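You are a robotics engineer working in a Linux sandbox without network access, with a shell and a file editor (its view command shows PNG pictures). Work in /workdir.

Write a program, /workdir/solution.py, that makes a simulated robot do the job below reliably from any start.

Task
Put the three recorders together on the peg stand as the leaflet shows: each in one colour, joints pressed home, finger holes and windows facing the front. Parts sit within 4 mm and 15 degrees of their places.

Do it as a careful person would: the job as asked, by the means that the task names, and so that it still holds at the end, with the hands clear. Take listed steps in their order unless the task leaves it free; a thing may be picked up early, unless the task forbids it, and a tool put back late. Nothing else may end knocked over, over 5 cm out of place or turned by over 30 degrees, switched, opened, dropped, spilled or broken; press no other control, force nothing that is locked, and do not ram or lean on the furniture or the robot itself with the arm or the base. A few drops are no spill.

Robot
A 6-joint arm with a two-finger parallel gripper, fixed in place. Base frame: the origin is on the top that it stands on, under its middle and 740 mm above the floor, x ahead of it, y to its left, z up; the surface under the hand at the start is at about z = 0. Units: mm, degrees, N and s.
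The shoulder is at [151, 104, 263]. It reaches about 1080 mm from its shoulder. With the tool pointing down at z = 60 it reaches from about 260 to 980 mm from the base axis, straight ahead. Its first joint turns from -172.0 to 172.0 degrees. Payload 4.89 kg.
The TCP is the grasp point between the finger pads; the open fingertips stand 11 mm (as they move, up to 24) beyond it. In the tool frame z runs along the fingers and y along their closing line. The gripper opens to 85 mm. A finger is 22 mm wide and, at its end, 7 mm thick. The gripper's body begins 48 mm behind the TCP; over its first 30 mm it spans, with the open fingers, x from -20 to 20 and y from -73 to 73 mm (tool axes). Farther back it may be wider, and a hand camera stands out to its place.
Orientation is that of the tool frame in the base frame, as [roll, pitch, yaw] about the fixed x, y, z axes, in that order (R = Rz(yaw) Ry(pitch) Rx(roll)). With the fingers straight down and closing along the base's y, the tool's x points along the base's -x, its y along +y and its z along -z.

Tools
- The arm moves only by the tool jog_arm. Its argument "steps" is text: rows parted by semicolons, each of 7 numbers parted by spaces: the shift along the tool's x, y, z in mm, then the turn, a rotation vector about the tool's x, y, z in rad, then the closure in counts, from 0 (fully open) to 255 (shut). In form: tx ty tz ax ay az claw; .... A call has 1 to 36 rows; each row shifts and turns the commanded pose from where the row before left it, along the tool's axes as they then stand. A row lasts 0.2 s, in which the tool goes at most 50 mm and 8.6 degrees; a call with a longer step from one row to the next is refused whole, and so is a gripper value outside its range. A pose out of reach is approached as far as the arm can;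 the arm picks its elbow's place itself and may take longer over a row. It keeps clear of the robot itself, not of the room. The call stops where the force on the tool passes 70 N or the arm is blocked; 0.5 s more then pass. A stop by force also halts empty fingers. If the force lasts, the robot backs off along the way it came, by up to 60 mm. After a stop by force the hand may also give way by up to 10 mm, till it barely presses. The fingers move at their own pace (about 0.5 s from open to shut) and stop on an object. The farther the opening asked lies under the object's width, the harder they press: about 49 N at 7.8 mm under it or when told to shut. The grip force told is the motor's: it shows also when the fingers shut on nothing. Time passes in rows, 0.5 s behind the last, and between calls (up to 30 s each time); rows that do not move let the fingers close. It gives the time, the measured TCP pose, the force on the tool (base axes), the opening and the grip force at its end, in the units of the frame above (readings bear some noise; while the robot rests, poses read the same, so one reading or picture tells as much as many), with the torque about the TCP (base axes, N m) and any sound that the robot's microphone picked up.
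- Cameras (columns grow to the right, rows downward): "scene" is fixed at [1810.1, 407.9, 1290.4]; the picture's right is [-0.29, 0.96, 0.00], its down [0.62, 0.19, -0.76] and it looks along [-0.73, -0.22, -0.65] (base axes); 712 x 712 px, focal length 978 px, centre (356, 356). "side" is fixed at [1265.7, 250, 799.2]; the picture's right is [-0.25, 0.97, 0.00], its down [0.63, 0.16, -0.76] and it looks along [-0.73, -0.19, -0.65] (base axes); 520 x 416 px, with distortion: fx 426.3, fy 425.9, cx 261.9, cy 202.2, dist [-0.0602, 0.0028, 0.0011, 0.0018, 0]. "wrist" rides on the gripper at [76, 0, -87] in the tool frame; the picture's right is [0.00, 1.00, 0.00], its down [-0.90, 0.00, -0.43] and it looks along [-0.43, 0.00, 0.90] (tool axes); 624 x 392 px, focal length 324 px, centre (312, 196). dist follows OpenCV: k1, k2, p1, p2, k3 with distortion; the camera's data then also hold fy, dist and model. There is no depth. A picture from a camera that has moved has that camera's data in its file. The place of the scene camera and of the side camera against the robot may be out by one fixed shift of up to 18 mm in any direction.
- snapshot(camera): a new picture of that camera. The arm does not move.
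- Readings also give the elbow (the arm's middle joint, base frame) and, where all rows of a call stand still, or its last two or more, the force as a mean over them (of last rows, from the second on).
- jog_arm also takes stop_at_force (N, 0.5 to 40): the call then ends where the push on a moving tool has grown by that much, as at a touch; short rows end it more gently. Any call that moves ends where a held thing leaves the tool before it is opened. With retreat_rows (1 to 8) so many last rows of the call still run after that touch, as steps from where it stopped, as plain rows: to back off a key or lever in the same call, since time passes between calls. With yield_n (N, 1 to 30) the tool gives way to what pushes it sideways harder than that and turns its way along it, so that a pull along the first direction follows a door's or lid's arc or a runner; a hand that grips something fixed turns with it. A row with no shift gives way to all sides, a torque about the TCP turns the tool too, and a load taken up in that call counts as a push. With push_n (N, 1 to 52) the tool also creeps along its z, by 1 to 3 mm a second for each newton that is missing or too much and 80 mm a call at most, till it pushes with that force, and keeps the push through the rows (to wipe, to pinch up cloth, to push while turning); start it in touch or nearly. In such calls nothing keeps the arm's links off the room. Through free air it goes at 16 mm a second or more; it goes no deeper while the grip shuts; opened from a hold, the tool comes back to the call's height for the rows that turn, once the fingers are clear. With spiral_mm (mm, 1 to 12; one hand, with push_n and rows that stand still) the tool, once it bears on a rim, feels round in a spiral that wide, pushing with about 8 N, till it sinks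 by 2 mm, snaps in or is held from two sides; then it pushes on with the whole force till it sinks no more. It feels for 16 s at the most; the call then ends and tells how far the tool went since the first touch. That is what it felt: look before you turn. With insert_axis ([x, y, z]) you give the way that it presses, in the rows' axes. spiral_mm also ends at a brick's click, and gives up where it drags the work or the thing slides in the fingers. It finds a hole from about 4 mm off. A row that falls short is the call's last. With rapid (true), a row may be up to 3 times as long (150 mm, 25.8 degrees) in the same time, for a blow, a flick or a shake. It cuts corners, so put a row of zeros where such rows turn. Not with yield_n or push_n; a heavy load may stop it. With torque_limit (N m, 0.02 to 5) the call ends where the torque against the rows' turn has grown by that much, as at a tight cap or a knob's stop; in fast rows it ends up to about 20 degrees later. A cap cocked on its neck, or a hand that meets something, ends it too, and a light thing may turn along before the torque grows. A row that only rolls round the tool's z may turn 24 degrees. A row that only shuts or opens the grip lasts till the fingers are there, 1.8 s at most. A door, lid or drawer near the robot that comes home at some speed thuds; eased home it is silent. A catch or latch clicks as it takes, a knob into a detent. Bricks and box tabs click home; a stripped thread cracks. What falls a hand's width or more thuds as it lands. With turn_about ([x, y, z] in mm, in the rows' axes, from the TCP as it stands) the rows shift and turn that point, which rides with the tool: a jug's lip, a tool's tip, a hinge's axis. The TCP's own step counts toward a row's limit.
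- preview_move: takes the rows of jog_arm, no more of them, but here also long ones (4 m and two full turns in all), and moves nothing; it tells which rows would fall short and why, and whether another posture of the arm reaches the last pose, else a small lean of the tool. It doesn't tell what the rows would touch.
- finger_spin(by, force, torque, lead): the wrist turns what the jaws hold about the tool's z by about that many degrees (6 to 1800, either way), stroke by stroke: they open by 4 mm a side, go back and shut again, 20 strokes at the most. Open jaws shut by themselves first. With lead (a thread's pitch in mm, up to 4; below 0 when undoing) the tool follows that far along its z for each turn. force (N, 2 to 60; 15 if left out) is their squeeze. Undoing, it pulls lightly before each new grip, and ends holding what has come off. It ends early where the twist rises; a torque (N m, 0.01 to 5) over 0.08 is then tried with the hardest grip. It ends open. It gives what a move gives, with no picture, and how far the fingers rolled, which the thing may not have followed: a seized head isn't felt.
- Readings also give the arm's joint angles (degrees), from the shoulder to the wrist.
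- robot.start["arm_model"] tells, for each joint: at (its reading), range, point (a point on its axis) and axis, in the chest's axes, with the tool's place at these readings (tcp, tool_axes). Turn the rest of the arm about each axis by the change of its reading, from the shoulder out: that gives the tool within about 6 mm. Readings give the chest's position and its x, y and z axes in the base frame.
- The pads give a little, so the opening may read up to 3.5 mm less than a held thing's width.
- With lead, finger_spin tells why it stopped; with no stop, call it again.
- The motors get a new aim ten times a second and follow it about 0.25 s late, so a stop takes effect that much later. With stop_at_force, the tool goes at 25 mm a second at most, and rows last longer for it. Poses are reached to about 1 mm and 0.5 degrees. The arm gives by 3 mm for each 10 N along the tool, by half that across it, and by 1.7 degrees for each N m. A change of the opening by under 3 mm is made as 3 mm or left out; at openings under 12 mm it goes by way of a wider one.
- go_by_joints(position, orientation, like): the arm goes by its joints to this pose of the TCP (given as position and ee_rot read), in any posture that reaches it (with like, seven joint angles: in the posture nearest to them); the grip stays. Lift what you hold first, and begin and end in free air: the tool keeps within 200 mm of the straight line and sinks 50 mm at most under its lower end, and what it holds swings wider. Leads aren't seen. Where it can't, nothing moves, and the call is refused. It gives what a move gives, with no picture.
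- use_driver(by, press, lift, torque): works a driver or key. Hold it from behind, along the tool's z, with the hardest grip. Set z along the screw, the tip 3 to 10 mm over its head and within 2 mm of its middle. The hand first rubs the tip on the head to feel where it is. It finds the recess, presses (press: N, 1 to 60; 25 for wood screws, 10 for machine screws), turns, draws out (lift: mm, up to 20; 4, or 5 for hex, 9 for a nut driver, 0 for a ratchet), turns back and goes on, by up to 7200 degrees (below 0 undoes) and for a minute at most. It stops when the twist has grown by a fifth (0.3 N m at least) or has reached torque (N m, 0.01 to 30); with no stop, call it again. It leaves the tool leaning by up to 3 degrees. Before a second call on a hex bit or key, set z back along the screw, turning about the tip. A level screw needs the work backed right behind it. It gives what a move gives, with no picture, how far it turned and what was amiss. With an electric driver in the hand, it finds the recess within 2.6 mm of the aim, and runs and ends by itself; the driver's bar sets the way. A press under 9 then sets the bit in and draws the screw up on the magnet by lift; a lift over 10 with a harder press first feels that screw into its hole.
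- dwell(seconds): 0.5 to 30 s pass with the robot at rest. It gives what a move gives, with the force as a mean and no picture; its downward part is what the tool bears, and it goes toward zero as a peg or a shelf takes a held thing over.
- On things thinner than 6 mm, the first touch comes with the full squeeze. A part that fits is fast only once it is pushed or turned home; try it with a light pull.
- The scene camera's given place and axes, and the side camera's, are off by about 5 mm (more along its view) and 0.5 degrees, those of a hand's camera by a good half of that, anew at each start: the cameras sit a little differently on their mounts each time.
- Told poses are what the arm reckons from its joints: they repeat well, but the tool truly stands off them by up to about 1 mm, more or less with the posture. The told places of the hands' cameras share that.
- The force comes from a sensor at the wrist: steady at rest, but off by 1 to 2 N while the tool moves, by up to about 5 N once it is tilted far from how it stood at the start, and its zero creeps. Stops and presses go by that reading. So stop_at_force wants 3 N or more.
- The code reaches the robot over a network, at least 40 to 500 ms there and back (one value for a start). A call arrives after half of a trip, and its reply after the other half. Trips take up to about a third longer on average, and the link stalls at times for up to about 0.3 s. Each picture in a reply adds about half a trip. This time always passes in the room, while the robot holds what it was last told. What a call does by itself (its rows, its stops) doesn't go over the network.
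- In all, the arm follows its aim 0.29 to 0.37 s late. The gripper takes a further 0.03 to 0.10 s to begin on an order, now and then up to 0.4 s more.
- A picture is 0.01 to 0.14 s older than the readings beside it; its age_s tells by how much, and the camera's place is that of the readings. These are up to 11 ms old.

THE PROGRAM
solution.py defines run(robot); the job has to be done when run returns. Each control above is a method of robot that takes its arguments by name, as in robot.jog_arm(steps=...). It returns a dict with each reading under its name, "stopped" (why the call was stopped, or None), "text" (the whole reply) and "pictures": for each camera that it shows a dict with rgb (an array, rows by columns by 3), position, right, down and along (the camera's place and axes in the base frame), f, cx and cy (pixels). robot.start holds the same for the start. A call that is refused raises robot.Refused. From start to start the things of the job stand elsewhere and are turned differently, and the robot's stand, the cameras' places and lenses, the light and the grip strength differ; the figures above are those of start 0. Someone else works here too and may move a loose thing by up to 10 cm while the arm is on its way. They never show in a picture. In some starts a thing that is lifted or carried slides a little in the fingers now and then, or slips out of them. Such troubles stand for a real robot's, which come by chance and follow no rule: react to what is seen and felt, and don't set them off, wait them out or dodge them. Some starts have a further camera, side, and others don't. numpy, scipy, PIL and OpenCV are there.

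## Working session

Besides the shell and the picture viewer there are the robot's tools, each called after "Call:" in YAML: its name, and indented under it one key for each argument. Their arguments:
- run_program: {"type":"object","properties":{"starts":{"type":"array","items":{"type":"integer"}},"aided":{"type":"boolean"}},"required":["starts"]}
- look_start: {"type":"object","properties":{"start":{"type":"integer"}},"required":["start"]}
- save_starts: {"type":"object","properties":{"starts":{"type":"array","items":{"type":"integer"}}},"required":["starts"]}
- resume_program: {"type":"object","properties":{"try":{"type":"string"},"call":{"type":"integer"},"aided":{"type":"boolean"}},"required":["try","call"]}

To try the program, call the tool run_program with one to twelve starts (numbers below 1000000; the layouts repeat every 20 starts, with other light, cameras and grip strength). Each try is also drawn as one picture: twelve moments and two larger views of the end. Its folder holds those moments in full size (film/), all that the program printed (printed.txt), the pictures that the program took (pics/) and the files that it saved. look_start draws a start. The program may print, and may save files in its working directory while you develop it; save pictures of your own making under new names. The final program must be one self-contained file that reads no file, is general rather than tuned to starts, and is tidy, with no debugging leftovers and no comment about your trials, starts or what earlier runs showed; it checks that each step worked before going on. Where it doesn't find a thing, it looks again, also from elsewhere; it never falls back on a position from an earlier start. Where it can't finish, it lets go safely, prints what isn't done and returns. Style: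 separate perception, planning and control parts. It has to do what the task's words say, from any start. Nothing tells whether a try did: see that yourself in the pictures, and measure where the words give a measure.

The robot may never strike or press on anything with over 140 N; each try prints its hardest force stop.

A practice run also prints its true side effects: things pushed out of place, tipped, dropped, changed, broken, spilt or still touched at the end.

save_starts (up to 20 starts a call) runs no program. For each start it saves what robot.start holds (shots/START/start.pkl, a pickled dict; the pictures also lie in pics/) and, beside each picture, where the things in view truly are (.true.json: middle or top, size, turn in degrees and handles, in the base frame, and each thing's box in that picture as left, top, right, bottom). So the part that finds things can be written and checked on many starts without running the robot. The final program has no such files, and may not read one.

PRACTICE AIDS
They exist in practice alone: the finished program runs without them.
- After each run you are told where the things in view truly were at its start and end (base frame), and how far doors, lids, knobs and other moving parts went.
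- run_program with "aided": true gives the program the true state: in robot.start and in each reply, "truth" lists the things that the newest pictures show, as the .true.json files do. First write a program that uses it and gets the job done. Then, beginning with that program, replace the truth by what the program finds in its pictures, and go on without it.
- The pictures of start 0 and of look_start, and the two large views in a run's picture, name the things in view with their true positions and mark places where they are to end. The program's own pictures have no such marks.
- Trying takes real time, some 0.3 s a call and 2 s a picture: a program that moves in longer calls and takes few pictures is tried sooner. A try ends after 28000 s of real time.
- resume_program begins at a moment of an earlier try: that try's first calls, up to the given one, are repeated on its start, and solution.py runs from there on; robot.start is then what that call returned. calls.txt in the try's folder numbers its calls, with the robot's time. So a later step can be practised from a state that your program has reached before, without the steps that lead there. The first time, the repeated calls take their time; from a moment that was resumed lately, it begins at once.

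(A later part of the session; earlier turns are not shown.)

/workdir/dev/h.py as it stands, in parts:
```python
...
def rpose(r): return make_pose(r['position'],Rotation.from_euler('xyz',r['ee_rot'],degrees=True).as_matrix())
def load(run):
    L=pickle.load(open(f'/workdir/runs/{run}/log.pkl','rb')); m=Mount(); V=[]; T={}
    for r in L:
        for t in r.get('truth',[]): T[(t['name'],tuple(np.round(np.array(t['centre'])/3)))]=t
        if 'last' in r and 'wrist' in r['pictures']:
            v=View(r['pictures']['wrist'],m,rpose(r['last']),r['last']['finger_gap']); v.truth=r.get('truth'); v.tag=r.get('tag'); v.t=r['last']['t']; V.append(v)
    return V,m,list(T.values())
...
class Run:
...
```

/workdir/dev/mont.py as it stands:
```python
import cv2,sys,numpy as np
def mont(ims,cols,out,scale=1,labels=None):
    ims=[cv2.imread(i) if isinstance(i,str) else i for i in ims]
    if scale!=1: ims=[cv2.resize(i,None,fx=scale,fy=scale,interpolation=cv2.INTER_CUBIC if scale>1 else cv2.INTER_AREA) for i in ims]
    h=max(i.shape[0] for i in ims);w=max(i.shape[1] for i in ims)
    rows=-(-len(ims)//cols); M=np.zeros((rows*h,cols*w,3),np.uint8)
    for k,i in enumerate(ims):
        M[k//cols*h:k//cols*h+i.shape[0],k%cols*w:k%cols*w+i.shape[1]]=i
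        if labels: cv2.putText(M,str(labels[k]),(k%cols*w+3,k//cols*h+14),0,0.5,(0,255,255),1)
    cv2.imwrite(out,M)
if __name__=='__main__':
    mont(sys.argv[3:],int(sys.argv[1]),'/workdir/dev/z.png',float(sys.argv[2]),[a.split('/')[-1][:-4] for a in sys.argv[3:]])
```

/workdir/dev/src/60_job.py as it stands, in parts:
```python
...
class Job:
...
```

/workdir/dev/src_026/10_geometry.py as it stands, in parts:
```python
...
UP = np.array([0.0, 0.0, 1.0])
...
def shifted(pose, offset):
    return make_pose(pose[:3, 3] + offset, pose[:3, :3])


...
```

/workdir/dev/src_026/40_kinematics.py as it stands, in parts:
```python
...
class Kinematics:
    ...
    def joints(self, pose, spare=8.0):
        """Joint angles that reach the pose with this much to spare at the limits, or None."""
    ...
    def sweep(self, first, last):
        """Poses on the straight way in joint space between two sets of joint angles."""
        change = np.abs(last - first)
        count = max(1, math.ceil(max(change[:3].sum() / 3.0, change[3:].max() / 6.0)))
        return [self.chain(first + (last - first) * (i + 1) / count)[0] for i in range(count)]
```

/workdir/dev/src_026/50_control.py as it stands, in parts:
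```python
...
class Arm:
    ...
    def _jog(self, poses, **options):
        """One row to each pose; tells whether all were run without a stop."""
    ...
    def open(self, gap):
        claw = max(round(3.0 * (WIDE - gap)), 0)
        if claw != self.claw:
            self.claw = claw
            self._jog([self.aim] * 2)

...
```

```bash
cd /workdir/dev/src; cat 38_scene.py 32_stand.py
```

```text
# ---- Everything that is known of the table ----


def gaps_between(first, second):
    """For two sets of balls: the gap between each pair."""
    return cdist(first[:, :3], second[:, :3]) - first[:, 3:] - second[:, 3]


def post_balls(place, top, radius):
    return np.array([(place[0], place[1], z, radius) for z in np.arange(top - radius, 10.0, -5.0)])


class Scene:
    """The stand, the drying boards, the nine joints, the cards and the free space between them."""

    def __init__(self):
        self.mount = Mount()
        self.stand = StandTracker(self.mount)
        self.parts = [Part(shape, colour) for shape in SHAPES for colour in COLOURS]
        self.boards = []
        self.cards = []
        self.space = None
        self.views = []  # the pictures since anything last moved

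    def missing(self):
        return [part for part in self.parts if part.pose is None]

    def below(self, part):
        """The joints of the same recorder that go under this one."""
        return [other for other in self.parts
                if other.colour == part.colour and other.shape.home < part.shape.home]

    def seat(self, part):
        return self.stand.pose @ make_pose([PEG_X, dot_place(part.colour)[1], part.shape.home])

    def slabs(self):
        stand = [] if self.stand.pose is None else [(self.stand.pose, STAND_SIZE)]
        return [(board, BOARD_SIZE) for board in self.boards] + stand

    def ground(self, points, margin=0.0):
        """The height of the table, board or stand under each point."""
        height = np.zeros(np.shape(points)[:-1])
        for pose, size in self.slabs():
            over = np.all(np.abs(apply(invert(pose), points)[..., :2]) < size[:2] / 2 + margin, -1)
            height = np.maximum(height, over * size[2])
        return height

    def pins(self):
        return [apply(board, (x, y, 0.0)) for board in self.boards for x, y in BOARD_PINS]

    def joint_balls(self, *left_out):
        return np.vstack([np.zeros((0, 4))] + [part.shape.balls(part.pose) for part in self.parts
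                                               if part.pose is not None and part not in left_out])

    def obstacles(self, *left_out):
        """Balls that fill the joints, the boards' pins and the stand's pegs."""
        posts = [post_balls(pin, PIN_TOP, PIN_RADIUS) for pin in self.pins()]
        if self.stand.pose is not None:
            posts += [post_balls(self.seat(part)[:3, 3], PEG_TOP, PEG_RADIUS)
                      for part in self.parts if part.shape is FOOT]
        return np.vstack([self.joint_balls(*left_out)] + posts)

    def last_obstacles(self, part):
        """The obstacles as they will be once all joints but this one are mounted."""
        return np.vstack([self.obstacles(*self.parts)] + [
            other.shape.balls(self.seat(other)) for other in self.parts if other is not part])

    def clearance(self, balls):
        """How far each ball is from air that has not been seen to be free."""
        if self.space is None:
            return balls[:, 2] - CEILING - balls[:, 3]
        return self.space.clearance(balls[:, :3]) - balls[:, 3]

    def card_rims(self, *left_out):
        return np.vstack([np.zeros((0, 4))] + [card_rim(card.pose) for card in self.cards
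                                               if card not in left_out])

    def card_gap(self, balls):
        """The least gap between these balls and the cards, or the air where the leaflet may be."""
        if not self.cards:
            return np.maximum(self.clearance(balls), balls[:, 2] - balls[:, 3] - CARD_RISE[2]).min()
        local = np.array([apply(invert(card.pose), balls[:, :3]) for card in self.cards])
        nearest = ramp(local @ CARD_RISE, 0.0, CARD_RISE @ CARD_RISE)[..., None] * CARD_RISE
        nearest[..., 1] = np.clip(local[..., 1], -CARD_WIDTH / 2, CARD_WIDTH / 2)
        return np.min(np.linalg.norm(local - nearest, axis=2) - balls[:, 3])

    def take_in(self, view):
        """Note a new picture and follow the stand in it."""
        before = self.stand.pose
        view.dots = self.stand.update(view)
        if before is not None:
            for part in self.parts:
                if part.mounted:
                    part.pose = self.stand.pose @ invert(before) @ part.pose
        self.views = self.views[-23:] + [view]

    def carve(self, view):
        known = [apply(pose, slab(size).reshape(-1, 3)) for pose, size in self.slabs()]
        known += [apply(part.pose, part.shape.rings.reshape(-1, 3)) for part in self.parts
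                  if part.pose is not None]
        known += [pin + box_corners((-3, -3, 0), (3, 3, PIN_TOP)) for pin in self.pins()]
        known += [apply(self.seat(part), box_corners((-4, -4, 0), (4, 4, FOOT.travel)))
                  for part in self.parts if part.shape is FOOT]
        self.space.carve(view, known)

    def views_of(self, point, count):
        """The nearest of the current pictures that show this point."""
        showing = [view for view in self.views if view.shows(point)]
        return sorted(showing, key=lambda view: np.linalg.norm(view.position - point))[:count]

    def find_boards(self, centre, reach):
        """Look for drying boards in the current pictures; a new fit takes an older one's place."""
        fits = []
        for guess in propose_boards(self.views, Grid(centre, reach, 5.0)):
            views = self.views_of(guess[:3, 3], 6)
            if len(views) >= 2:
                fits.append(fit_outline(slab(BOARD_SIZE), "brown", guess, views, STANDING,
                                        reaches=(12, 6, 3, 2), others=self.joint_balls()))
        found = [pose for pose, score in sorted(fits, key=lambda fit: -fit[1]) if score > 0.3]
        older, self.boards = self.boards, []
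        for pose in found + older:
            if all(separation(pose, other)[0] > BOARD_SIZE[0] for other, _ in self.slabs()):
                self.boards.append(pose)

    def find_cards(self, centre):
        """Look for cards in the current pictures; a known card follows the best fit near it."""
        fits = [fit_outline(card_points(2, 2), "paper", guess, self.views, STANDING,
                            reaches=(16, 8, 4, 3), others=self.joint_balls())
                for guess in propose_cards(self.views, Grid(centre, 900.0, 6.0))]
        settled = []
        for pose, score in sorted(fits, key=lambda fit: -fit[1]):
            known = [card for card in self.cards
                     if np.linalg.norm(apply(card.pose - pose, CARD_RISE / 2)) < 150.0]
            if score > 0.5 and not any(card in settled for card in known):
                if not known:
                    self.cards.append(Card(pose))
                settled.append((known or self.cards)[-1])
                settled[-1].pose = pose

    def fit_loose(self, part, guess, views, reaches):
        """Fit a joint that stands or lies on the table, on a board or on the stand."""
        middle = apply(guess, 0.5 * part.shape.length * UP)
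        if abs(guess[2, 2]) > 0.9:
            guess = shifted(guess, (self.ground(middle) + part.shape.length / 2 - middle[2]) * UP)
            freedom, frame = STANDING, None
        else:
            freedom, frame = LYING, make_pose(middle, axes_from(guess[:3, 2], UP))
        return fit_outline(part.shape.rings, part.colour, guess, views, freedom, frame, reaches,
                           self.joint_balls(part))

    def _judge(self, part, guess, thorough):
        """The fitted pose near a guess, and a score that is zero for one that cannot be."""
        views = self.views_of(apply(guess, 0.5 * part.shape.length * UP), 7 if thorough else 4)
        overlap = gaps_between(part.shape.balls(guess), self.joint_balls(part))
        if len(views) < 3 or np.min(overlap, initial=0.0) < -14.0:
            return guess, 0.0
        turns = (0, 90, 180, 270) if thorough and part.shape is HEAD else (0,)
        reaches = (6, 4, 3, 2) if thorough else (8, 4, 2)
        return max((self.fit_loose(part, spun(guess, turn), views, reaches) for turn in turns),
                   key=lambda fit: fit[1])

    def find_joints(self, centres):
        """Look round these places for missing and moved joints; the best fits are settled first."""
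        for part in self.parts:
            if (part.pose is not None and not part.mounted
                    and cdist([part.middle[:2]], np.array(centres)[:, :2]).min() < 200.0):
                pose, score = self._judge(part, part.pose, False)
                if score < 0.45 or separation(pose, part.pose)[0] > 4.0:
                    part.lose()
        missing, pins = self.missing(), self.pins()
        guesses = [(part, make_pose(pin)) for part in missing for pin in pins]
        for centre in centres:
            guesses += propose_joints(self.views_of(centre, 10), Grid(centre, 300.0, 5.0), missing)
        trials = [(part, *self._judge(part, guess, False)) for part, guess in guesses]
        trials = sorted((trial for trial in trials if trial[2] > 0.4), key=lambda t: -t[2])
        for least in (0.85, 0.76, 0.66):
            for i, (part, guess, score) in enumerate(trials):
                if part.pose is None and score > least - 0.25:
                    pose, score = self._judge(part, guess, True)
                    trials[i] = (part, pose, score)
                    if score > least:
                        part.pose = pose
        for part in missing:
            if part.pose is not None:
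                views = self.views_of(part.middle, 10)
                part.pose, _ = self.fit_loose(part, part.pose, views[:7], (2, 1.5))
                for view in views if part.upright else ():
                    self.sight(part, view)

    def covers(self, view, part):
        """Whether the picture has a free sight of the place where the joint is thought to be."""
        spine = apply(part.pose, part.shape.spine(10.0))
        return np.mean(view.shows(spine) & ~hidden(spine, view.position, self.joint_balls(part))) > 0.4

    def sight(self, part, view):
        """Where one picture shows a standing joint, or None. Gathers evidence for its front."""
        pose, score = self.fit_loose(part, part.pose, [view], (4, 2, 1.5))
        if score < 0.4 or separation(pose, part.pose)[0] > 4.0:
            return None
        square = make_pose(pose[:3, 3])
        part.evidence = part.evidence + front_evidence(part.shape, square, view,
                                                       self.joint_balls(part))
        front = read_front(part.evidence)
        if front is not None:
            part.front_known, part.pose = True, spun(make_pose(part.pose[:3, 3]), front)
        return make_pose(pose[:3, 3], part.pose[:3, :3]) if part.front_known else pose

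    def sight_lying(self, part, view):
        """Where a new picture and the earlier ones together show a lying joint, or None."""
        earlier = [other for other in self.views_of(part.middle, 5) if other is not view]
        pose, _ = self.fit_loose(part, part.pose, [view] + earlier, (3, 2, 1.5))
        _, score = fit_outline(part.shape.rings, part.colour, pose, [view], 3.0 * UNMOVED,
                               reaches=(2, 1.5), others=self.joint_balls(part))
        return pose if score > 0.35 else None

    def sight_mounted(self, part, view):
        """How far a picture shows a joint off its seat, and its turn off the front; else Nones.

        A joint that has snapped in cannot stand too high, and only a head can lean far out.
        """
        others, seat = self.joint_balls(part), self.seat(part)
        freedom = RAISED if not part.felt_home else LEANING if part.shape is HEAD else SEATED
        pose, score = fit_outline(part.shape.rings, part.colour, seat, [view], freedom, None,
                                  (6, 4, 2, 1.5), others)
        square = make_pose(pose[:3, 3], axes_from(pose[:3, 2], seat[:3, 0]))
        turn = read_front(front_evidence(part.shape, square, view, others))
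        shift = apply(pose - seat, 0.5 * part.shape.length * UP)
        shift = np.append(shift[:2] * (part.shape is HEAD), max(shift[2], 0.0))
        return (shift, turn) if score > 0.4 else (None, None)

    def sight_held(self, hold, view):
        """Correct how the joint sits in the fingers, if its outline and marks show it moved."""
        shape, colour = hold.part.shape, hold.part.colour

        def fit(freedom, doubt, swing=0.0, slide=0.0):
            guess = (view.tool @ make_pose(axes=rotation([0.0, swing, 0.0])) @ hold.offset
                     @ make_pose(slide * UP))
            bore = guess[:3, 2]
            frame = make_pose(view.tool[:3, 3], axes_from(bore, np.cross(view.tool[:3, 1], bore)))
            pose, score = fit_outline(shape.rings, colour, guess, [view], freedom, frame, (3, 2, 1))
            return score - doubt - 0.002 * (abs(swing) + abs(slide)), pose

        fits = [fit(UNMOVED, 0.0), fit(OFF_CENTRE, 0.15)]
        if fits[0][0] == 0.0:  # held so that the camera has no sight of it
            return
        fits += [fit(SLID, 0.3, slide=slide) for slide in range(-46, 25 if hold.misses else 0, 2)]
        fits += [fit(SWUNG, 0.3 if hold.misses else 0.5, swing, slide)
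                 for swing in range(-24, 25, 3) for slide in range(-15, 6, 5)]
        fits = [(0.2, view.tool @ hold.offset)] + [each for each in fits if each[0] > 0.2]
        evidence = [front_evidence(shape, pose, view) for _, pose in fits]
        marks = np.array([front_merit(each)[np.abs(wrap(FRONT_ANGLES)) < 30.0].max() for each in evidence])
        best = np.argmax([score for score, _ in fits] + 0.8 * marks / max(marks.max(), 5.0))
        hold.offset = invert(view.tool) @ fits[best][1]
        turn = read_front(evidence[best], least=3.5)
        if turn is not None and abs(turn) < 30.0:
            hold.offset = spun(hold.offset, turn)


# ---- The stand, by its three coloured dots ----


def dot_place(colour):
    return np.array([DOT_X, PEG_PITCH * (COLOURS.index(colour) - 1), STAND_SIZE[2]])


def stand_pose(values):
    return make_pose([values[0], values[1], 0.0], rotation(values[2] * UP))


def measure_dot(view, guess):
    """Colour and centre (pixels) of a round dot on a dark ground near this point, or None."""
    x, y = np.meshgrid(*[np.arange(-13.0, 13.1, 0.5)] * 2)
    offsets, radius = np.stack([x, y, 0.0 * x], -1), np.hypot(x, y)
    core, ring = radius < DOT_RADIUS - 2.5, (radius > DOT_RADIUS + 2.5) & (radius < 13.0)
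    centre = guess
    for _ in range(3):
        if not view.shows(centre + offsets[ring]).all():
            return None
        patch = sample(view.rgb, view.project(centre + offsets)).astype(float)
        paint, ground = np.median(patch[core], 0), np.median(patch[ring], 0)
        if paint.max() < ground.max() + 30.0:
            return None
        share = ramp((patch - ground) @ (paint - ground) / np.sum((paint - ground) ** 2), 0.3, 0.7)
        share *= radius < 13.0
        centre = centre + np.tensordot(share, offsets, 2) / share.sum()
    size = math.sqrt(share.sum() * 0.25 / math.pi)
    if abs(size - DOT_RADIUS) > 1.0 or np.abs(share - (radius < size)).sum() > 0.14 * share.sum():
        return None
    a, b, _ = chroma(paint)
    if chroma(ground)[0] > 0.2:
        return None
    return "red" if a > 0.35 else "blue" if a + b < -0.3 else "ivory", view.project(centre)


def find_dots(view):
    """All dots of the stand's kind that the picture shows: (colour, pixel) pairs."""
    light, dots = view.rgb.max(2), []
    for threshold in (70, 100, 135, 175):
        _, _, stats, centres = cv2.connectedComponentsWithStats((light > threshold) * view.open)
        places = view.on_level(centres[1:], STAND_SIZE[2])
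        rays = places - view.position
        expected = (math.pi * (DOT_RADIUS * view.focal) ** 2 * np.abs(rays[:, 2])
                    / np.abs(rays @ view.pose[:3, 2]) ** 3)
        for i in np.flatnonzero(np.abs(np.log(stats[1:, cv2.CC_STAT_AREA] / expected)) < 0.45):
            if expected[i] > 20 and all(np.hypot(*(centres[i + 1] - p)) > 4 for _, p in dots):
                dot = measure_dot(view, places[i])
                if dot:
                    dots.append(dot)
    return dots


def dots_of(stand, view, dots, tolerance):
    """Those of the dots that lie where a stand with this pose has them."""
    return [(colour, pixel) for colour, pixel in dots if np.linalg.norm(
        view.on_level(pixel, STAND_SIZE[2]) - apply(stand, dot_place(colour))) < tolerance]


def stand_from_dots(view, dots):
    """The stand's pose if at least two of its dots are rightly spaced, else None."""
    best, most = None, 0
    for (first, p), (second, q) in itertools.permutations(dots, 2):
        span = dot_place(second)[1] - dot_place(first)[1]
        a, b = view.on_level(np.array([p, q]), STAND_SIZE[2])
        if span > 0 and abs(np.linalg.norm(b - a) / span - 1.0) < 0.04:
            axes = rotation((heading(b - a) - 90.0) * UP)
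            stand = make_pose((a + b - axes @ (dot_place(first) + dot_place(second))) / 2, axes)
            count = len(dots_of(stand, view, dots, 6.0))
            if count > most:
                best, most = stand, count
    return best


class StandTracker:
    """Follows the stand, and calibrates the wrist camera from all the sightings of its dots."""

    def __init__(self, mount):
        self.mount = mount
        self.stays = []  # for each place where the stand has stood: its values and sightings
        self.rumours = []  # poses far from the known one, and from where each was seen
        self.pose = None

    def update(self, view):
        """Take in a picture; tells how many of the stand's dots it shows."""
        found = find_dots(view)
        settled = sum(len(sightings) for _, sightings in self.stays) >= 5
        dots = [] if self.pose is None else dots_of(self.pose, view, found, 2.5 if settled else 16.0)
        seen = stand_from_dots(view, found)
        if (seen is not None and len(dots_of(seen, view, found, 6.0)) > len(dots)
                and self._believe(seen, view)):
            dots = dots_of(seen, view, found, 6.0)
            self.stays.append((np.array([*seen[:2, 3], heading(seen[:3, 0])]), []))
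        if dots:
            self.stays[-1][1].append((view.told, np.array([dot_place(c) for c, _ in dots]),
                                      np.array([(p - view.centre) / view.focal for _, p in dots])))
            self._adjust()
        return len(dots)

    def _believe(self, seen, view):
        """The leaflet shows dots too, so a far jump counts only when seen from two places."""
        if self.pose is None or np.all(np.less(separation(seen, self.pose), (130.0, 45.0))):
            return True
        agreed = any(separation(seen, pose)[0] < 16.0 and np.linalg.norm(view.position - eye) > 60.0
                     for pose, eye in self.rumours)
        self.rumours.append((seen, view.position))
        if agreed:
            self.stays, self.rumours = [stay for stay in self.stays if len(stay[1]) > 1], []
        return agreed

    def _adjust(self):
        def misfit(values):
            correction = make_pose(values[:3], rotation(values[3:6]))
            errors = [values[:7] / [3.0, 3.0, 3.0, 0.4, 0.4, 0.4, 0.6]]
            for (_, sightings), place in zip(self.stays, values[7:].reshape(-1, 3)):
                stand = shifted(stand_pose(place), values[6] * UP)
                for told, points, rays in sightings:
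                    local = apply(invert(told @ correction) @ stand, points)
                    errors.append((local[:, :2] - rays * local[:, 2:]).ravel() / 0.35)
            return np.concatenate(errors)

        first = np.concatenate([self.mount.error, [0.0]] + [values for values, _ in self.stays])
        best = least_squares(misfit, first, loss="soft_l1", f_scale=2.0, max_nfev=12).x
        self.mount.set_error(best[:6])
        for (values, _), place in zip(self.stays, best[7:].reshape(-1, 3)):
            values[:] = place
        self.pose = stand_pose(self.stays[-1][0])
```

```bash
cd /workdir/dev; cat h.py l.sh sub.py calls.py g.py; ls ../runs/027_start516; cat ../runs/027_start516/log.txt | head -30; cat ../runs/027_start516/calls.txt | cut -c1-200
```

```text
import sys,glob,pickle,time; sys.path.insert(0,'/workdir/dev')
from mont import mont
for f in sorted(glob.glob('/workdir/dev/src/*.py')): exec(compile(open(f).read(),f,'exec'))
def rpose(r): return make_pose(r['position'],Rotation.from_euler('xyz',r['ee_rot'],degrees=True).as_matrix())
def load(run):
    L=pickle.load(open(f'/workdir/runs/{run}/log.pkl','rb')); m=Mount(); V=[]; T={}
    for r in L:
        for t in r.get('truth',[]): T[(t['name'],tuple(np.round(np.array(t['centre'])/3)))]=t
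        if 'last' in r and 'wrist' in r['pictures']:
            v=View(r['pictures']['wrist'],m,rpose(r['last']),r['last']['finger_gap']); v.truth=r.get('truth'); v.tag=r.get('tag'); v.t=r['last']['t']; V.append(v)
    return V,m,list(T.values())
def tparts(T):
    out=[]
    for t in T:
        for s in SHAPES:
            if s.name+' joint' in t['name']:
                out.append((s,make_pose(np.array(t['centre'])-s.length/2*UP,rotation((t['yaw']-90)*UP)) if t['tilt']<10 else None,t))
    return out
SURV=[f'006_start{s}' for s in (1,2,3,4,5,7,8,9,10,11)]
def calib(V,m):
    tr=StandTracker(m); n=[tr.update(v) for v in V]; return tr,n
def draw(v,items,scale=3,crop=None,pad=14):
    im=cv2.resize(v.rgb[:,:,::-1],None,fx=scale,fy=scale,interpolation=cv2.INTER_CUBIC); al=[]
    for rings,pose in items:
        p,n=outline(rings,pose,v,150); px=v.project(apply(pose,p)); al.append(px)
        for q in px: cv2.circle(im,tuple(np.round(((q+.5)*scale-.5)*4).astype(int).tolist()),3,(0,255,0),-1,shift=2)
    if crop:
        a=np.vstack(al[:1])
        if len(a)<10: return None
        c=(a.min(0)+a.max(0))/2; r=np.ptp(a,axis=0).max()/2+pad
        im=cv2.resize(cv2.getRectSubPix(im,(int(2*r*scale),)*2,tuple(((c+.5)*scale).tolist())),(crop,crop),interpolation=cv2.INTER_AREA)
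    return im
def tcolour(s,p,V): return max(COLOURS,key=lambda c:sum(sample(v.tint[c],v.project(apply(p,s.spine(10)))).sum()*(0.5 if c=='ivory' else 1) for v in V))
def wballs(s,p):
    return s.balls(p)
np.set_printoptions(precision=2,suppress=True,linewidth=220)
def report(S,T):
    o=[]
    for p in S.parts:
        tag=p.colour[0]+p.shape.name[0]
        if p.pose is None: o.append(tag+' MISSING'); continue
        c=[t for s,_,t in tparts(T) if s is p.shape]
        t=min(c,key=lambda t:np.linalg.norm(p.middle-t['centre'])); d=np.linalg.norm(p.middle-t['centre'])
        o.append(f"{tag}{'' if p.upright else 'L'} {d:.1f}"+(' WRONG' if d>8 else '')+(f" y{wrap(heading(p.pose[:3,0])-t['yaw']+90):.0f}{'' if p.front_known else '?'}" if p.upright and (p.front_known or p.shape is HEAD) else ''))
    for b in S.boards:
        c=[t for t in T if 'board' in t['name']]
        if c:
            t=min(c,key=lambda t:np.linalg.norm(b[:2,3]-t['centre'][:2])); o.append(f"B {np.linalg.norm(b[:2,3]-t['centre'][:2]):.1f}/{wrap(2*(heading(b[:3,0])-t['yaw']))/2:.1f}")
    t=[t for t in T if t['name']=='leaflet']
    if 0:
        p=make_pose([*t[-1]['centre'][:2],0],rotation((t[-1]['yaw']-90)*UP))@make_pose([96.5,0,0]); o.append('L %.0f/%.0f'%separation(p,S.leaflet))
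    return '|'.join(o)
def hmap(S):
    sp=S.space; solid=~(sp.free|sp.free[0])
    im=cv2.applyColorMap((solid.sum(0)*14).astype(np.uint8),cv2.COLORMAP_TURBO)
    for p,_ in sp.bare_places(70): im[tuple(sp.grid.cells(p).round().astype(int))]=255
    for b in S.obstacles(): im[tuple(sp.grid.cells(b).round().astype(int))]=(255,0,255)
    return im
class Run:
    def __init__(s,name):
        s.name=name; s.dir=f'/workdir/runs/{name}'; s.L=pickle.load(open(s.dir+'/log.pkl','rb')); s.K=Kinematics(s.L[0])
        s.snaps=[r for r in s.L[1:] if r['call']=='snapshot']; s.files=sorted(glob.glob(s.dir+'/pics/*_wrist.png'),key=lambda f:int(f.split('/')[-1].split('_')[0]))[1:]
        s.mount=Mount(); e=open(s.dir+'/log.txt').read().strip().split('[')[-1].strip(']'); s.mount.set_error(np.array(e.split(),float))
    def view(s,r,mount=None):
        if isinstance(r,int): r=[q for q in s.snaps if q['n']==r][0]
        p=dict(r['pictures']['wrist']); p['rgb']=cv2.imread(s.files[[q['n'] for q in s.snaps].index(r['n'])])[:,:,::-1].copy()
        v=View(p,mount or s.mount,rpose(r['last']),r['last']['finger_gap']); v.truth=r.get('truth'); v.n=r['n']; v.tags=r.get('tags',[]); return v
    def tagged(s,kind): return [(r['n'],t) for r in s.L[1:] for t in r.get('tags',[]) if t['kind']==kind]
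    def truth(s,upto=10**9,since=0):
        T={}
        for r in s.L:
            if since<=r.get('n',0)<=upto:
                for t in r.get('truth') or []: T[(t['name'],tuple(np.round(np.array(t['centre'])/3)))]=t
        return list(T.values())
    def scene(s,tag):
        S=Scene(); S.mount=s.mount
        for p,q in zip(S.parts,tag['parts']): p.pose=q[0] if isinstance(q,tuple) else q
        S.boards=list(tag.get('boards') or s.tagged('find')[1][1]['boards']); return S
def saved_scene(s):
    lf,st,b,P,sp,start,T=pickle.load(open(f'/workdir/dev/sc_{s}.pkl','rb')); S=Scene(); S.cards=[] if lf is None else [Card(lf)]; S.stand.pose=st; S.boards=b
    for p,q in zip(S.parts,P): p.pose=q
    S.space=FreeSpace.__new__(FreeSpace); S.space.__dict__.update(sp); S.space.grid=Grid(st[:3,3],750.,10.)
    return S,Planner(Kinematics(start),S),T
#!/bin/bash
# usage: l.sh pattern run...
p=$1; shift
for r in "$@"; do echo "== $r"; grep -E "$p" /workdir/runs/${r#runs/}/log.txt | sed -e 's/ joint//' -e 's/  */ /g' -e 's/\[ /[/g' -e 's/<run_path>.//' | cut -c1-${W:-150}; done
def sub(f,a,b):
    import glob
    f=glob.glob(f'/workdir/dev/src/{f}*')[0] if f[0].isdigit() else f
    s=open(f).read(); assert s.count(a)==1,(f,a,s.count(a)); open(f,'w').write(s.replace(a,b))
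import pickle,sys,re
L=pickle.load(open(f'/workdir/runs/{sys.argv[1]}/log.pkl','rb'))
for e in L[1:]:
    if int(sys.argv[2])<=e['n']<=int(sys.argv[3]):
        if e['call']=='snapshot': print(e['n'],'snap',[(t['name'][9:13],t['centre'],t.get('yaw'),t.get('tilt')) for t in e.get('truth') or [] if len(sys.argv)>4 and sys.argv[4] in t['name']]); continue
        a=dict(e['args']); s=a.pop('steps','')
        print(e['n'],e['call'][:3],s.count(';')+1,a,e['t'],e['position'],'F',e['force'],e['finger_gap'],[round(q) for q in e['joint angles']],(e.get('stopped') or '')[:110],e.get('heard') or '',re.findall(r'arm so far: (\d+)',e['text']))
import pickle,glob,json,sys,numpy as np
def rows(ss):
  for s in ss:
    st=pickle.load(open(f'/workdir/shots/{s}/start.pkl','rb')); T={}
    for f in glob.glob(f'/workdir/shots/{s}/pics/*.true.json'):
        d=json.load(open(f)); d=d if isinstance(d,list) else d.get('things',d)
        for t in d: T[(t['name'],tuple(t.get('centre') or t.get('top')))]=t
    o=''
    for (n,c),t in sorted(T.items()):
        if any(k in n for k in ('peg stand','board','leaflet','chart')):
            o+=f" {n.split()[-1][:5]}(az{np.degrees(np.arctan2(c[1],c[0]-60)):.0f},r{np.hypot(c[0]-60,c[1]):.0f},y{t['yaw']:.0f})"
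    print(s,'q1',st['joint angles'][0],o)
ss=sorted([int(f.split('/')[-2]) for f in glob.glob('/workdir/shots/*/start.pkl')],key=lambda s:(s%20,s))
rows(ss)
calls.txt
film
film.png
log.pkl
log.txt
pics
printed.txt
solution.py
[0 t0] cards [] 1.3s
[0 t0] RECOVER <run_path>.Setback: the peg stand is nowhere to be seen
[1 t10] RECOVER <run_path>.Setback: the peg stand is nowhere to be seen
[2 t17] RECOVER <run_path>.Setback: the peg stand is nowhere to be seen
[3 t24] RECOVER <run_path>.Setback: the peg stand is nowhere to be seen
[4 t31] RECOVER <run_path>.Setback: the peg stand is nowhere to be seen
[5 t37] RECOVER <run_path>.Setback: the peg stand is nowhere to be seen
[6 t44] RECOVER <run_path>.Setback: the peg stand is nowhere to be seen
[7 t51] END ['red foot joint', 'ivory foot joint', 'blue foot joint', 'red middle joint', 'ivory middle joint', 'blue middle joint', 'red head joint', 'ivory head joint', 'blue head joint'] [0. 0. 0. 0. 0. 0.]
1 9.6 s jog_arm
2 16.7 s jog_arm
3 23.6 s jog_arm
4 30.7 s jog_arm
5 37.4 s jog_arm
6 44.3 s jog_arm
7 51.3 s jog_arm
```

```bash
cd /workdir/dev; export OMP_NUM_THREADS=1 OPENBLAS_NUM_THREADS=1; cat > a.py <<'E'
from h import *
R=Run('027_start516'); s=R.L[0]
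print(s['position'],s['ee_rot'],s['joint angles'],s['elbow'])
print(s['arm_model']['range'])
K=R.K; print(K.low,K.high, K.joints(rpose(s),spare=-30))
for t in s['truth']: print(t['name'],t.get('centre'),t.get('yaw'))
import glob
qs=[]
for f in sorted(glob.glob('/workdir/runs/*/log.pkl')):
    try:
        L=pickle.load(open(f,'rb')); s=L[0]; n=int(f.split('start')[1].split('/')[0]); qs.append((n%20,n,tuple(np.round(s['joint angles']).astype(int).tolist()),tuple(np.round(s['position']).astype(int).tolist())))
    except Exception as e: pass
for q in sorted(set(qs)): print(*q)
E
python a.py
```

```text
[1.9, -459.0, 281.7] [179.9, 0.0, -179.9] [-114.0, -1.7, 0.0, 116.4, 114.6, 90.1, -114.1] [72.1, 8.9, 688.0]
[[-170.0, 170.0], [-95.0, 112.0], [0.0, 0.0], [2.0, 164.0], [-66.0, 273.0], [-170.0, 170.0], [-175.0, 175.0]]
[-109.  -95.    8.  -65.   18. -175.] [ 75. 112. 158. 235. 162. 175.] [-114.02   -1.73  116.43  114.61   90.04 -114.12]
recorder peg stand [358.0, -353.0, 49.0] 80.0
recorder foot joint [563.0, -225.0, 43.0] 22.0
recorder foot joint [352.0, -690.0, 43.0] 69.0
recorder foot joint [405.0, -622.0, 43.0] 28.0
recorder middle joint [407.0, -780.0, 96.0] 93.0
recorder head joint [471.0, -655.0, 76.0] 113.0
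recorder middle joint [643.0, -89.0, 96.0] 132.0
recorder head joint [637.0, -228.0, 76.0] 112.0
recorder middle joint [439.0, -718.0, 96.0] 8.0
recorder head joint [566.0, -155.0, 76.0] 47.0
patch chart [-86.0, -440.0, 170.0] -90.0
leaflet [151.0, -460.0, 133.0] 87.0
patch bay [-245.0, -440.0, 50.0] -90.0
red patch plug [-175.0, -718.0, 7.0] 83.0
red patch plug [-215.0, -718.0, 7.0] 155.0
0 0 (-41, 5, 0, 101, 106, 90, -41) (536, -237, 335)
0 20 (1, 10, 0, 99, 108, 90, 1) (600, 143, 317)
0 400 (-27, -10, 0, 124, 114, 90, -27) (464, -59, 283)
1 1 (-52, -18, 0, 118, 100, 90, -52) (384, -201, 356)
1 21 (-103, 1, 0, 112, 114, 90, -103) (85, -488, 288)
1 401 (-50, 11, 0, 104, 115, 90, -50) (508, -322, 272)
2 2 (-70, -3, 0, 109, 106, 90, -70) (342, -384, 336)
2 22 (-54, -13, 0, 127, 115, 90, -54) (382, -216, 273)
2 702 (-96, -9, 0, 112, 102, 90, -96) (150, -427, 356)
3 3 (-13, 11, 0, 91, 102, 90, -13) (640, 4, 355)
3 23 (-32, 10, 0, 98, 108, 90, -32) (593, -178, 320)
3 403 (35, 1, 0, 114, 115, 90, 35) (358, 376, 278)
4 4 (-36, 3, 0, 114, 116, 90, -36) (519, -170, 272)
4 24 (-50, 0, 0, 110, 110, 90, -50) (462, -272, 311)
4 304 (-102, 12, 0, 98, 110, 90, -102) (74, -572, 300)
5 5 (-17, 4, 0, 100, 104, 90, -17) (590, -25, 348)
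5 25 (-54, 12, 0, 96, 109, 90, -54) (496, -379, 310)
5 405 (-4, -11, 0, 121, 110, 90, -4) (457, 106, 303)
6 6 (18, 1, 0, 111, 112, 90, 18) (466, 271, 299)
6 26 (27, -1, 0, 106, 105, 90, 27) (418, 331, 343)
6 406 (32, 21, 0, 79, 100, 90, 32) (532, 447, 353)
7 7 (25, 19, 0, 82, 100, 90, 25) (565, 386, 353)
7 27 (25, 19, 0, 82, 100, 90, 25) (565, 386, 353)
8 8 (22, 1, 0, 106, 108, 90, 22) (457, 306, 325)
8 28 (24, -16, 0, 119, 103, 90, 24) (335, 273, 343)
8 408 (14, 10, 0, 92, 102, 90, 14) (569, 268, 360)
9 9 (29, 20, 0, 80, 100, 90, 29) (547, 422, 353)
9 29 (29, 20, 0, 80, 100, 90, 29) (547, 422, 353)
10 10 (-96, 16, 0, 85, 101, 90, -96) (136, -609, 357)
10 30 (-34, -10, 0, 122, 112, 90, -34) (458, -111, 291)
10 410 (-28, -16, 0, 124, 109, 90, -29) (439, -53, 307)
11 11 (-21, -10, 0, 126, 116, 90, -21) (461, -9, 265)
11 31 (-21, -10, 0, 125, 115, 90, -21) (467, -15, 274)
11 411 (-59, 17, 0, 98, 115, 90, -59) (476, -425, 264)
12 12 (19, -7, 0, 116, 109, 90, 19) (412, 266, 314)
12 112 (26, -4, 0, 113, 109, 90, 26) (394, 315, 316)
13 13 (30, 20, 0, 80, 100, 90, 30) (543, 430, 353)
13 33 (24, 1, 0, 102, 103, 90, 24) (453, 317, 357)
13 413 (30, 20, 0, 80, 100, 90, 30) (543, 430, 353)
14 14 (-34, 5, 0, 98, 103, 90, -34) (565, -180, 358)
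14 214 (5, -12, 0, 112, 100, 90, 5) (443, 170, 367)
15 35 (-90, 2, 0, 107, 109, 90, -90) (192, -487, 320)
15 115 (-109, 18, 0, 93, 111, 90, -109) (-4, -609, 284)
16 36 (-94, 16, 0, 90, 107, 90, -94) (154, -604, 317)
16 516 (-114, -2, 0, 116, 115, 90, -114) (2, -459, 282)
17 217 (-44, -2, 0, 118, 116, 90, -44) (469, -213, 273)
17 517 (-22, -10, 0, 125, 115, 90, -22) (462, -21, 272)
18 318 (-8, 10, 0, 97, 106, 90, -8) (621, 55, 328)
18 518 (-46, -14, 0, 115, 101, 90, -46) (423, -183, 358)
19 19 (23, 18, 0, 83, 101, 90, 23) (576, 362, 353)
19 39 (23, 18, 0, 83, 101, 90, 23) (576, 362, 353)
19 59 (21, -14, 0, 122, 108, 90, 21) (354, 258, 313)
```

View /workdir/runs/027_start516/film.png

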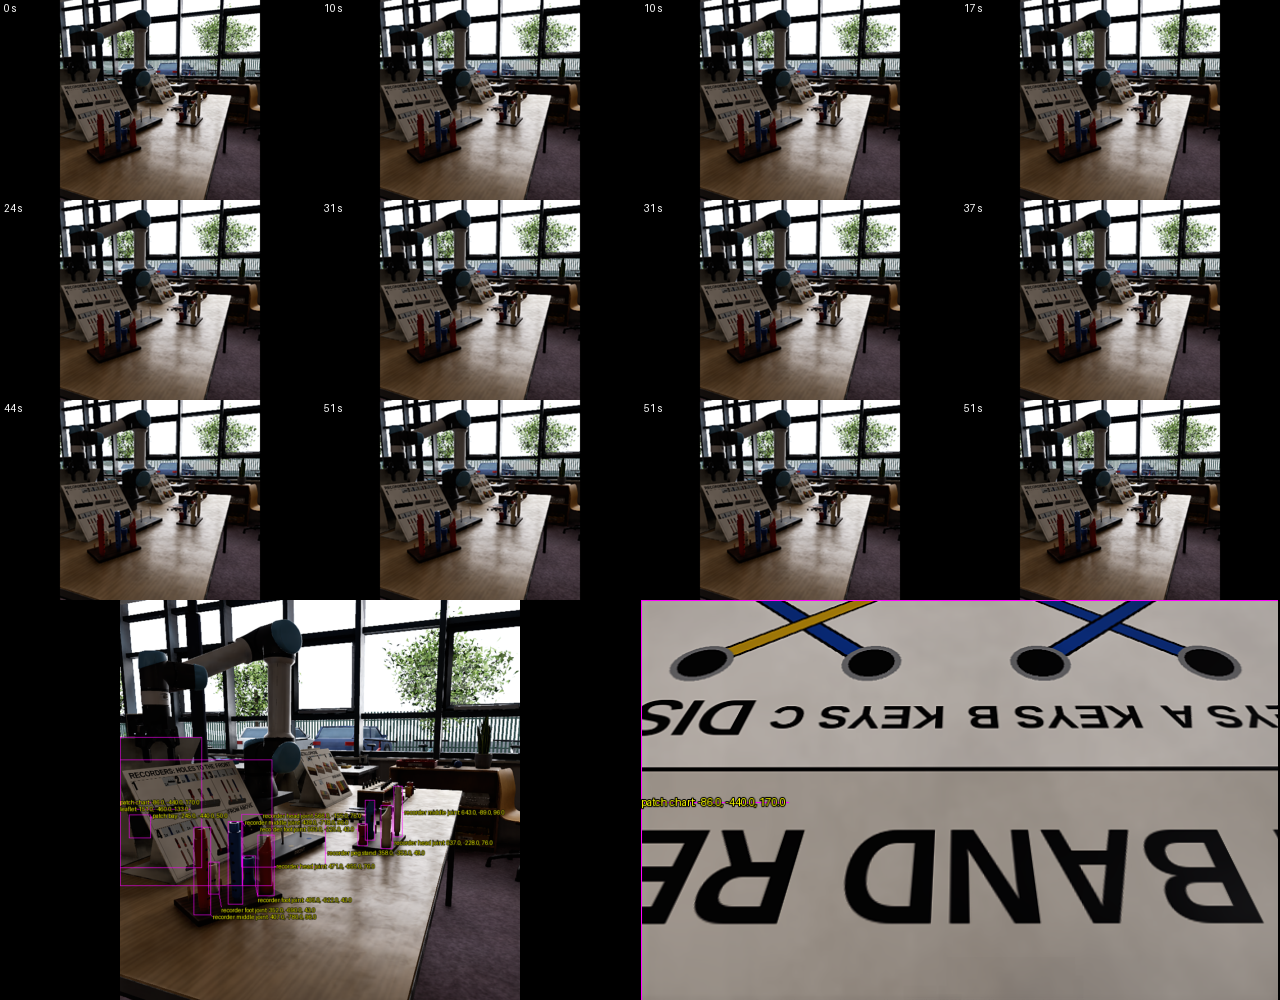

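```bash
cd /workdir/dev; cat x_prev.py | head -40; cat build.sh; cat e.py | head; W=170 ./l.sh 'mounted|RECOVER|held|grasp' 027_start318; cat ../runs/027_start318/inj.txt
```

```text
def run(robot):
    import pickle
    K=Kinematics(robot.start); a0=Arm(robot).pose; out=[]
    for z in (400,150):
      for q1 in range(-130,71,10):
        a=a0; rows=[]; Q=[]
        for r in (130,160,190,220,250,290,330,380,440,520,640):
            p=make_pose(K.around(q1,r,z)+K.side*level(q1+90),hand_down(q1+180)); q=K.joints(p,-8)
            if q is None: continue
            rows.append(' '.join(f'{v:.5f}' for v in np.r_[(invert(a)@p)[:3,3],np.radians(turn_between(a,p))])+' 0'); a=p; Q.append((r,q))
        try: t=robot.preview_move(steps=';'.join(rows))
        except robot.Refused as e: t={'text':'REF'+str(e)}
        out.append((z,q1,Q,t))
    pickle.dump(out,open('prev.pkl','wb'))
#!/bin/bash
# usage: build.sh [tail.py]
cd /workdir; cat dev/src/*.py > solution.py; [ -n "$1" ] && cat $1 >> solution.py; python -c "import ast;ast.parse(open('/workdir/solution.py').read())"
from sub import sub
sub('60','''    def enters(self, unloaded, force):
        """Lower the held joint into touch; tells whether it is in the mouth or a push gets it in."""
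''','''    def enters(self, unloaded, known_rim):
        """Lower the held joint into touch; tells whether it is in the mouth or a push gets it in.

        At the height of a rim that it has met before, the push is a light one.
        """
''')
sub('60','''            for _ in range(8):
== 027_start318
[50 t137] grasp red foot tcp[0. 0. 54.] az24 lean-0 0.1s
[67 t171] held red foot None s[8.9 8.7 8.9] dots2 [-0. 0.1 0. ] [-0. -0. 1.5] ERR[0.8 0.2 0.2] y-1 T0 -> ERR[0.8 0.1 0.2] y-2 T0
[84 t224] mounted red foot [0. 0. 0.] turn 28.8 s0.91 ERR[0.8 0.4 0. ] y-31 T0
[84 t224] grasp red foot tcp[0. 0. 54.] az0 lean-0 0.1s
[98 t250] mounted red foot [0. 0. 0.] turn -1.8 s0.92 ERR[0.8 0.4 0. ] y-1 T0
[101 t263] grasp ivory foot tcp[0. 0. 54.] az72 lean-0 0.2s
[118 t296] held ivory foot None s[4.7 8.6 8.8] dots1 [0.9 0.2 0. ] [-0. 0. -0.] ERR[-0.1 -0. 0.5] y1 T0 -> ERR[0.8 0.3 0.4] y1 T0
[133 t338] mounted ivory foot [-0. -0. 0.2] turn -30.5 s0.84 ERR[0.9 -0.5 0. ] y27 T1
[133 t338] grasp ivory foot tcp[0. 0. 54.] az0 lean-0 0.2s
[149 t366] mounted ivory foot [0. 0. 0.1] turn 2.4 s0.87 ERR[0.9 -0.5 0. ] y-4 T1
[153 t373] grasp blue foot tcp[0. 0. 54.] az180 lean-0 0.2s
[168 t404] held blue foot None s[7.3 8.7 8.9] dots1 [0. 0. 0.] [-0. 0. 0.] ERR[-0.2 0.7 0.1] y-13 T0 -> ERR[-0.2 0.7 0.1] y-13 T0
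[196 t454] mounted blue foot [0. 0. 1.2] turn -14.3 s0.88 ERR[0.9 -0.4 -1. ] y11 T1
[196 t454] grasp blue foot tcp[0. 0. 54.] az0 lean-0 0.2s
[214 t483] mounted blue foot [0. 0. 0.5] turn -0.1 s0.89 ERR[0.9 -0.4 0. ] y-3 T1
[217 t496] grasp red middle tcp[0. 0. 122.] az12 lean-0 0.0s
[235 t533] held red middle None s[9.4 9.6 9.8] dots3 [-0. -0. -0.] [0. -0. -1.1] ERR[1.2 -0.5 0.4] y-1 T0 -> ERR[1.2 -0.5 0.4] y0 T0
[248 t561] mounted red foot [0. 0. 0.] turn -2.0 s0.83 ERR[1.6 0.4 0. ] y-1 T0
[250 t564] mounted red middle [0. 0. 0.] turn -23.4 s0.90 ERR[1.6 -0.6 0. ] y17 T0
[250 t564] grasp red middle tcp[0. 0. 122.] az0 lean-0 0.1s
[260 t588] mounted red foot [0. 0. 0.] turn 12.0 s0.89 ERR[0.6 -0.6 0. ] y-14 T0
[262 t590] mounted red middle [0. 0. 0.] turn -6.8 s0.77 ERR[0.6 -0.6 0. ] y4 T0
[265 t605] grasp ivory middle tcp[0. 0. 122.] az0 lean-0 0.1s
[281 t638] held ivory middle None s[8.2 9.1 9.1] dots3 [0. -0.1 -0. ] [0. 0. -3.3] ERR[0.7 -0.7 0.1] y0 T0 -> ERR[0.7 -0.7 0.1] y4 T0
[296 t670] mounted ivory foot [0. 0. 0.] turn 2.0 s0.97 ERR[0.6 -0.4 0. ] y-4 T0
[298 t672] mounted ivory middle [0. 0. 0.] turn -4.7 s0.84 ERR[0.6 -0.4 0. ] y3 T0
[298 t672] grasp blue middle tcp[0. 0. 122.] az0 lean-0 0.1s
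[314 t702] held blue middle None s[7.1 7. 9.5] dots3 [-0. -0. -0.] [-0. -0. -2.1] ERR[1.4 -1.4 -0.1] y0 T0 -> ERR[1.4 -1.4 -0.1] y2 T0
[327 t731] mounted blue foot [0. 0. 0.2] turn -0.9 s0.90 ERR[0.6 -0.2 0. ] y-3 T1
[329 t733] mounted blue middle [0. 0. 0.] turn -1.8 s0.85 ERR[0.6 -1.2 -1. ] y2 T0
[332 t747] grasp red head tcp[0. 0. 82.] az0 lean-0 0.0s
[350 t785] held red head None s[3.4 3.2 6.3] dots3 [0. -0.1 28.1] [-0. 0. 14.9] ERR[0.3 0.2 24.9] y15 T0 -> ERR[0.3 0.2 -3.1] y-0 T0
[366 t817] mounted red foot [0. 0. 0.1] turn 11.2 s0.88 ERR[1.5 -0.7 0. ] y-14 T0
[368 t820] mounted red middle [0. 0. 0.] turn -8.9 s0.61 ERR[1.5 -0.7 0. ] y4 T0
[370 t823] mounted red head [-0.6 0.6 0. ] turn -1.8 s0.89 ERR[1.5 -0.7 0. ] y0 T0
[373 t838] grasp ivory head tcp[0. 0. 82.] az0 lean-0 0.1s
[390 t869] held ivory head None s[9.1 9. 9.3] dots2 [-0. -0. -0.] [0. -0. -3.7] ERR[1.2 -0.8 0.2] y-1 T1 -> ERR[1.2 -0.7 0.2] y3 T1
[406 t902] mounted ivory foot [0. 0. 0.] turn 2.7 s0.90 ERR[1.5 -0.5 0. ] y-4 T0
[408 t905] mounted ivory middle [0. 0. 0.] turn -4.7 s0.77 ERR[1.5 -0.5 0. ] y3 T0
[410 t909] mounted ivory head [1.4 0.2 0. ] turn 13.3 s0.88 ERR[0.5 -0.5 0. ] y-16 T0
[410 t909] grasp ivory head tcp[0. 0. 82.] az0 lean-0 0.1s
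[419 t932] mounted ivory foot [0. 0. 0.3] turn -3.8 s0.95 ERR[1.5 -0.5 0. ] y0 T0
[421 t934] mounted ivory middle [0. 0. 0.] turn -9.9 s0.80 ERR[1.5 -0.5 0. ] y7 T0
[423 t938] mounted ivory head [-0.1 0.9 0. ] turn 9.6 s0.90 ERR[1.5 -0.5 0. ] y-11 T0
[431 t972] grasp blue head tcp[0. 0. 82.] az0 lean-0 0.1s
[448 t1002] held blue head None s[8.7 8.7 9.3] dots2 [-0. -0. -0.] [-0. -0. -3.4] ERR[1.5 -0.4 0.1] y0 T1 -> ERR[1.6 -0.4 0.1] y3 T1
[465 t1036] mounted blue foot [0. 0. 0.] turn -1.5 s0.87 ERR[1.4 -0.2 0. ] y-3 T0
[467 t1039] mounted blue middle [0. 0. 0.] turn -5.4 s0.81 ERR[1.4 -0.2 0. ] y2 T0
[469 t1043] mounted blue head [0.3 -0.1 0. ] turn -29.6 s0.76 ERR[1.4 -0.2 0. ] y28 T0
[469 t1043] grasp blue head tcp[0. 0. 82.] az6 lean-0 0.1s
[479 t1068] mounted blue foot [0. 0. 0.] turn 15.9 s0.82 ERR[0.4 -0.2 0. ] y-18 T0
[481 t1070] mounted blue middle [0. 0. 0.] turn 12.1 s0.81 ERR[0.4 -0.2 0. ] y-14 T0
[483 t1074] mounted blue head [1.1 -0. 0. ] turn -15.0 s0.88 ERR[0.4 -0.2 0. ] y12 T0
[485 t1080] mounted red foot [0. 0. 0.5] turn 11.1 s0.91 ERR[1.5 -0.8 0. ] y-14 T0
[487 t1083] mounted red middle [0. 0. 0.] turn -8.4 s0.77 ERR[1.5 -0.8 0. ] y4 T0
[489 t1087] mounted red head [-1.2 1. 0. ] turn -0.4 s0.92 ERR[1.5 -0.8 0. ] y0 T0
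[491 t1092] mounted ivory foot [0. 0. 0.3] turn -1.6 s0.94 ERR[1.4 -0.5 0. ] y0 T0
[493 t1095] mounted ivory middle [0. 0. 0.] turn -9.3 s0.71 ERR[1.4 -0.5 0. ] y7 T0
[495 t1099] mounted ivory head [0.1 0.9 0. ] turn 9.0 s0.91 ERR[1.4 -0.5 0. ] y-11 T0
[497 t1105] mounted blue foot [0. 0. 0.] turn 15.2 s0.79 ERR[0.4 -0.2 0. ] y-18 T0
[499 t1107] mounted blue middle [0. 0. 0.] turn 13.3 s0.84 ERR[0.4 -0.2 0. ] y-14 T0
[501 t1111] mounted blue head [0.8 0.3 0. ] turn -14.9 s0.89 ERR[0.4 -0.2 0. ] y12 T0
red foot joint -25
ivory foot joint 25
blue foot joint 25
red middle joint 14
ivory middle joint 0
blue middle joint 0
red head joint 0
ivory head joint -18
blue head joint 18
```

```bash
cd /workdir/dev; cat > x_c2.py <<'E'


def run(robot):
    job = Job(robot); arm = job.arm; K = job.kinematics
    for dz in (40, 40, 40, 40, 40):
        arm._jog([shifted(arm.aim, dz * UP)] * 2)
        print(arm.reading['position'], np.round(arm.joints), arm.reading['stopped'], arm.reading['text'][:0])
    print(arm.reading['text'][:300])
    for i in range(3):
        q = arm.joints.copy(); q2 = q.copy(); q2[0] += 8
        arm._jog(K.sweep(q, q2))
        print(arm.reading['position'], np.round(arm.joints), arm.reading['stopped'])
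E
./build.sh dev/x_c2.py; W=200 ./l.sh 'RECOVER|EVENT|STAND|righting|parking|lying|joints' 027_start408 | head -70
```

```text
== 027_start408
[2 t7] STAND [446.3 66.8 0. ] yaw38 tilt0.0
[37 t84]s 5.9s 
[47 t116]s 1.4s 
[57 t143]s 3.2s 
[68 t181]s 0.7s 
[79 t216] STAND [446. 66.8 0. ] yaw38 tilt0.0
[79 t216]s 1.1s 
[96 t278]s 0.9s 
[117 t322] EVENT None thud [533.1, 229.8, 253.3] 50.0
[118 t324] RECOVER Setback: INJECTED drop
[131 t350]s 1.4s 
[131 t350] parking None 0.0s
[131 t350] parking None 0.0s
[131 t350] parking None 0.0s
[131 t350] parking None 0.0s
[131 t350] parking None 0.0s
[131 t350] parking None 0.0s
[131 t350] parking None 0.0s
[131 t350] righting red foot tcp[15. 4. 26.] az15 lean90 1.7s
[135 t366] lying red foot [471.6 211. 11.9] yaw-134 tilt90.1 s0.93 ERR[1. 0.3 -2.1] y-91 T90
[137 t368] lying red foot [471.5 210.9 12.7] yaw-138 tilt90.7 s1.00 ERR[1. -0.8 -1.7] y-95 T90
[148 t383] parking None 0.0s
[148 t383] parking [580.8 154. 17.1] yaw30 tilt90.0 0.4s
[151 t393] STAND [490. 13.6 0. ] yaw38 tilt0.0
[169 t429]s 1.0s 
[169 t429] parking [716.3 217.2 0. ] yaw-100 tilt0.0 2.3s
[169 t429] righting red foot tcp[15.5 -0.6 41.5] az-2 lean45 3.1s
[172 t442] lying red foot [581.7 153.2 12.2] yaw42 tilt88.7 s0.97 ERR[1.1 0.3 -1.1] y-78 T90
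[174 t444] lying red foot [581.6 153. 12.5] yaw49 tilt87.6 s0.97 ERR[0.9 0.2 -0.2] y-71 T90
[182 t456] parking [716.3 217.2 0. ] yaw-100 tilt0.0 2.2s
[238 t578]s 0.6s 
[248 t601]s 1.1s 
[258 t626]s 0.9s 
[268 t653]s 0.9s 
[279 t688]s 0.8s 
[289 t717]s 1.3s 
[300 t752]s 1.0s 
[311 t785]s 1.1s 
[314 t800] STAND [492.7 10.9 0. ] yaw38 tilt0.0
[319 t814]s 0.8s 
[331 t855]s 0.9s 
[341 t897]s 0.8s 
[344 t914] STAND [490.9 13. 0. ] yaw38 tilt0.0
[352 t931]s 1.1s 
[362 t958]s 1.1s 
[372 t984]s 1.2s 
[383 t1018]s 0.7s 
[393 t1041]s 1.0s 
[393 t1041] RECOVER Traceback (most recent call last):
[405 t1074]s 0.8s 
[415 t1098]s 0.8s 
[425 t1123]s 2.3s 
[435 t1152]s 0.7s 
[446 t1187]s 0.6s 
[456 t1216]s 0.8s 
[467 t1250]s 0.9s 
[479 t1289]s 0.6s 
[487 t1317]s 0.5s 
[496 t1348]s 0.7s 
[508 t1392]s 0.6s 
[519 t1425]s 0.8s 
[529 t1448]s 1.0s 
[539 t1477]s 0.8s 
[550 t1509]s 0.6s 
[560 t1533]s 0.8s 
[560 t1533] RECOVER Traceback (most recent call last):
[580 t1577] EVENT None thud [346.4, -246.7, 359.6] 50.4
[581 t1578] RECOVER Setback: INJECTED drop
[594 t1602]s 0.9s 
```

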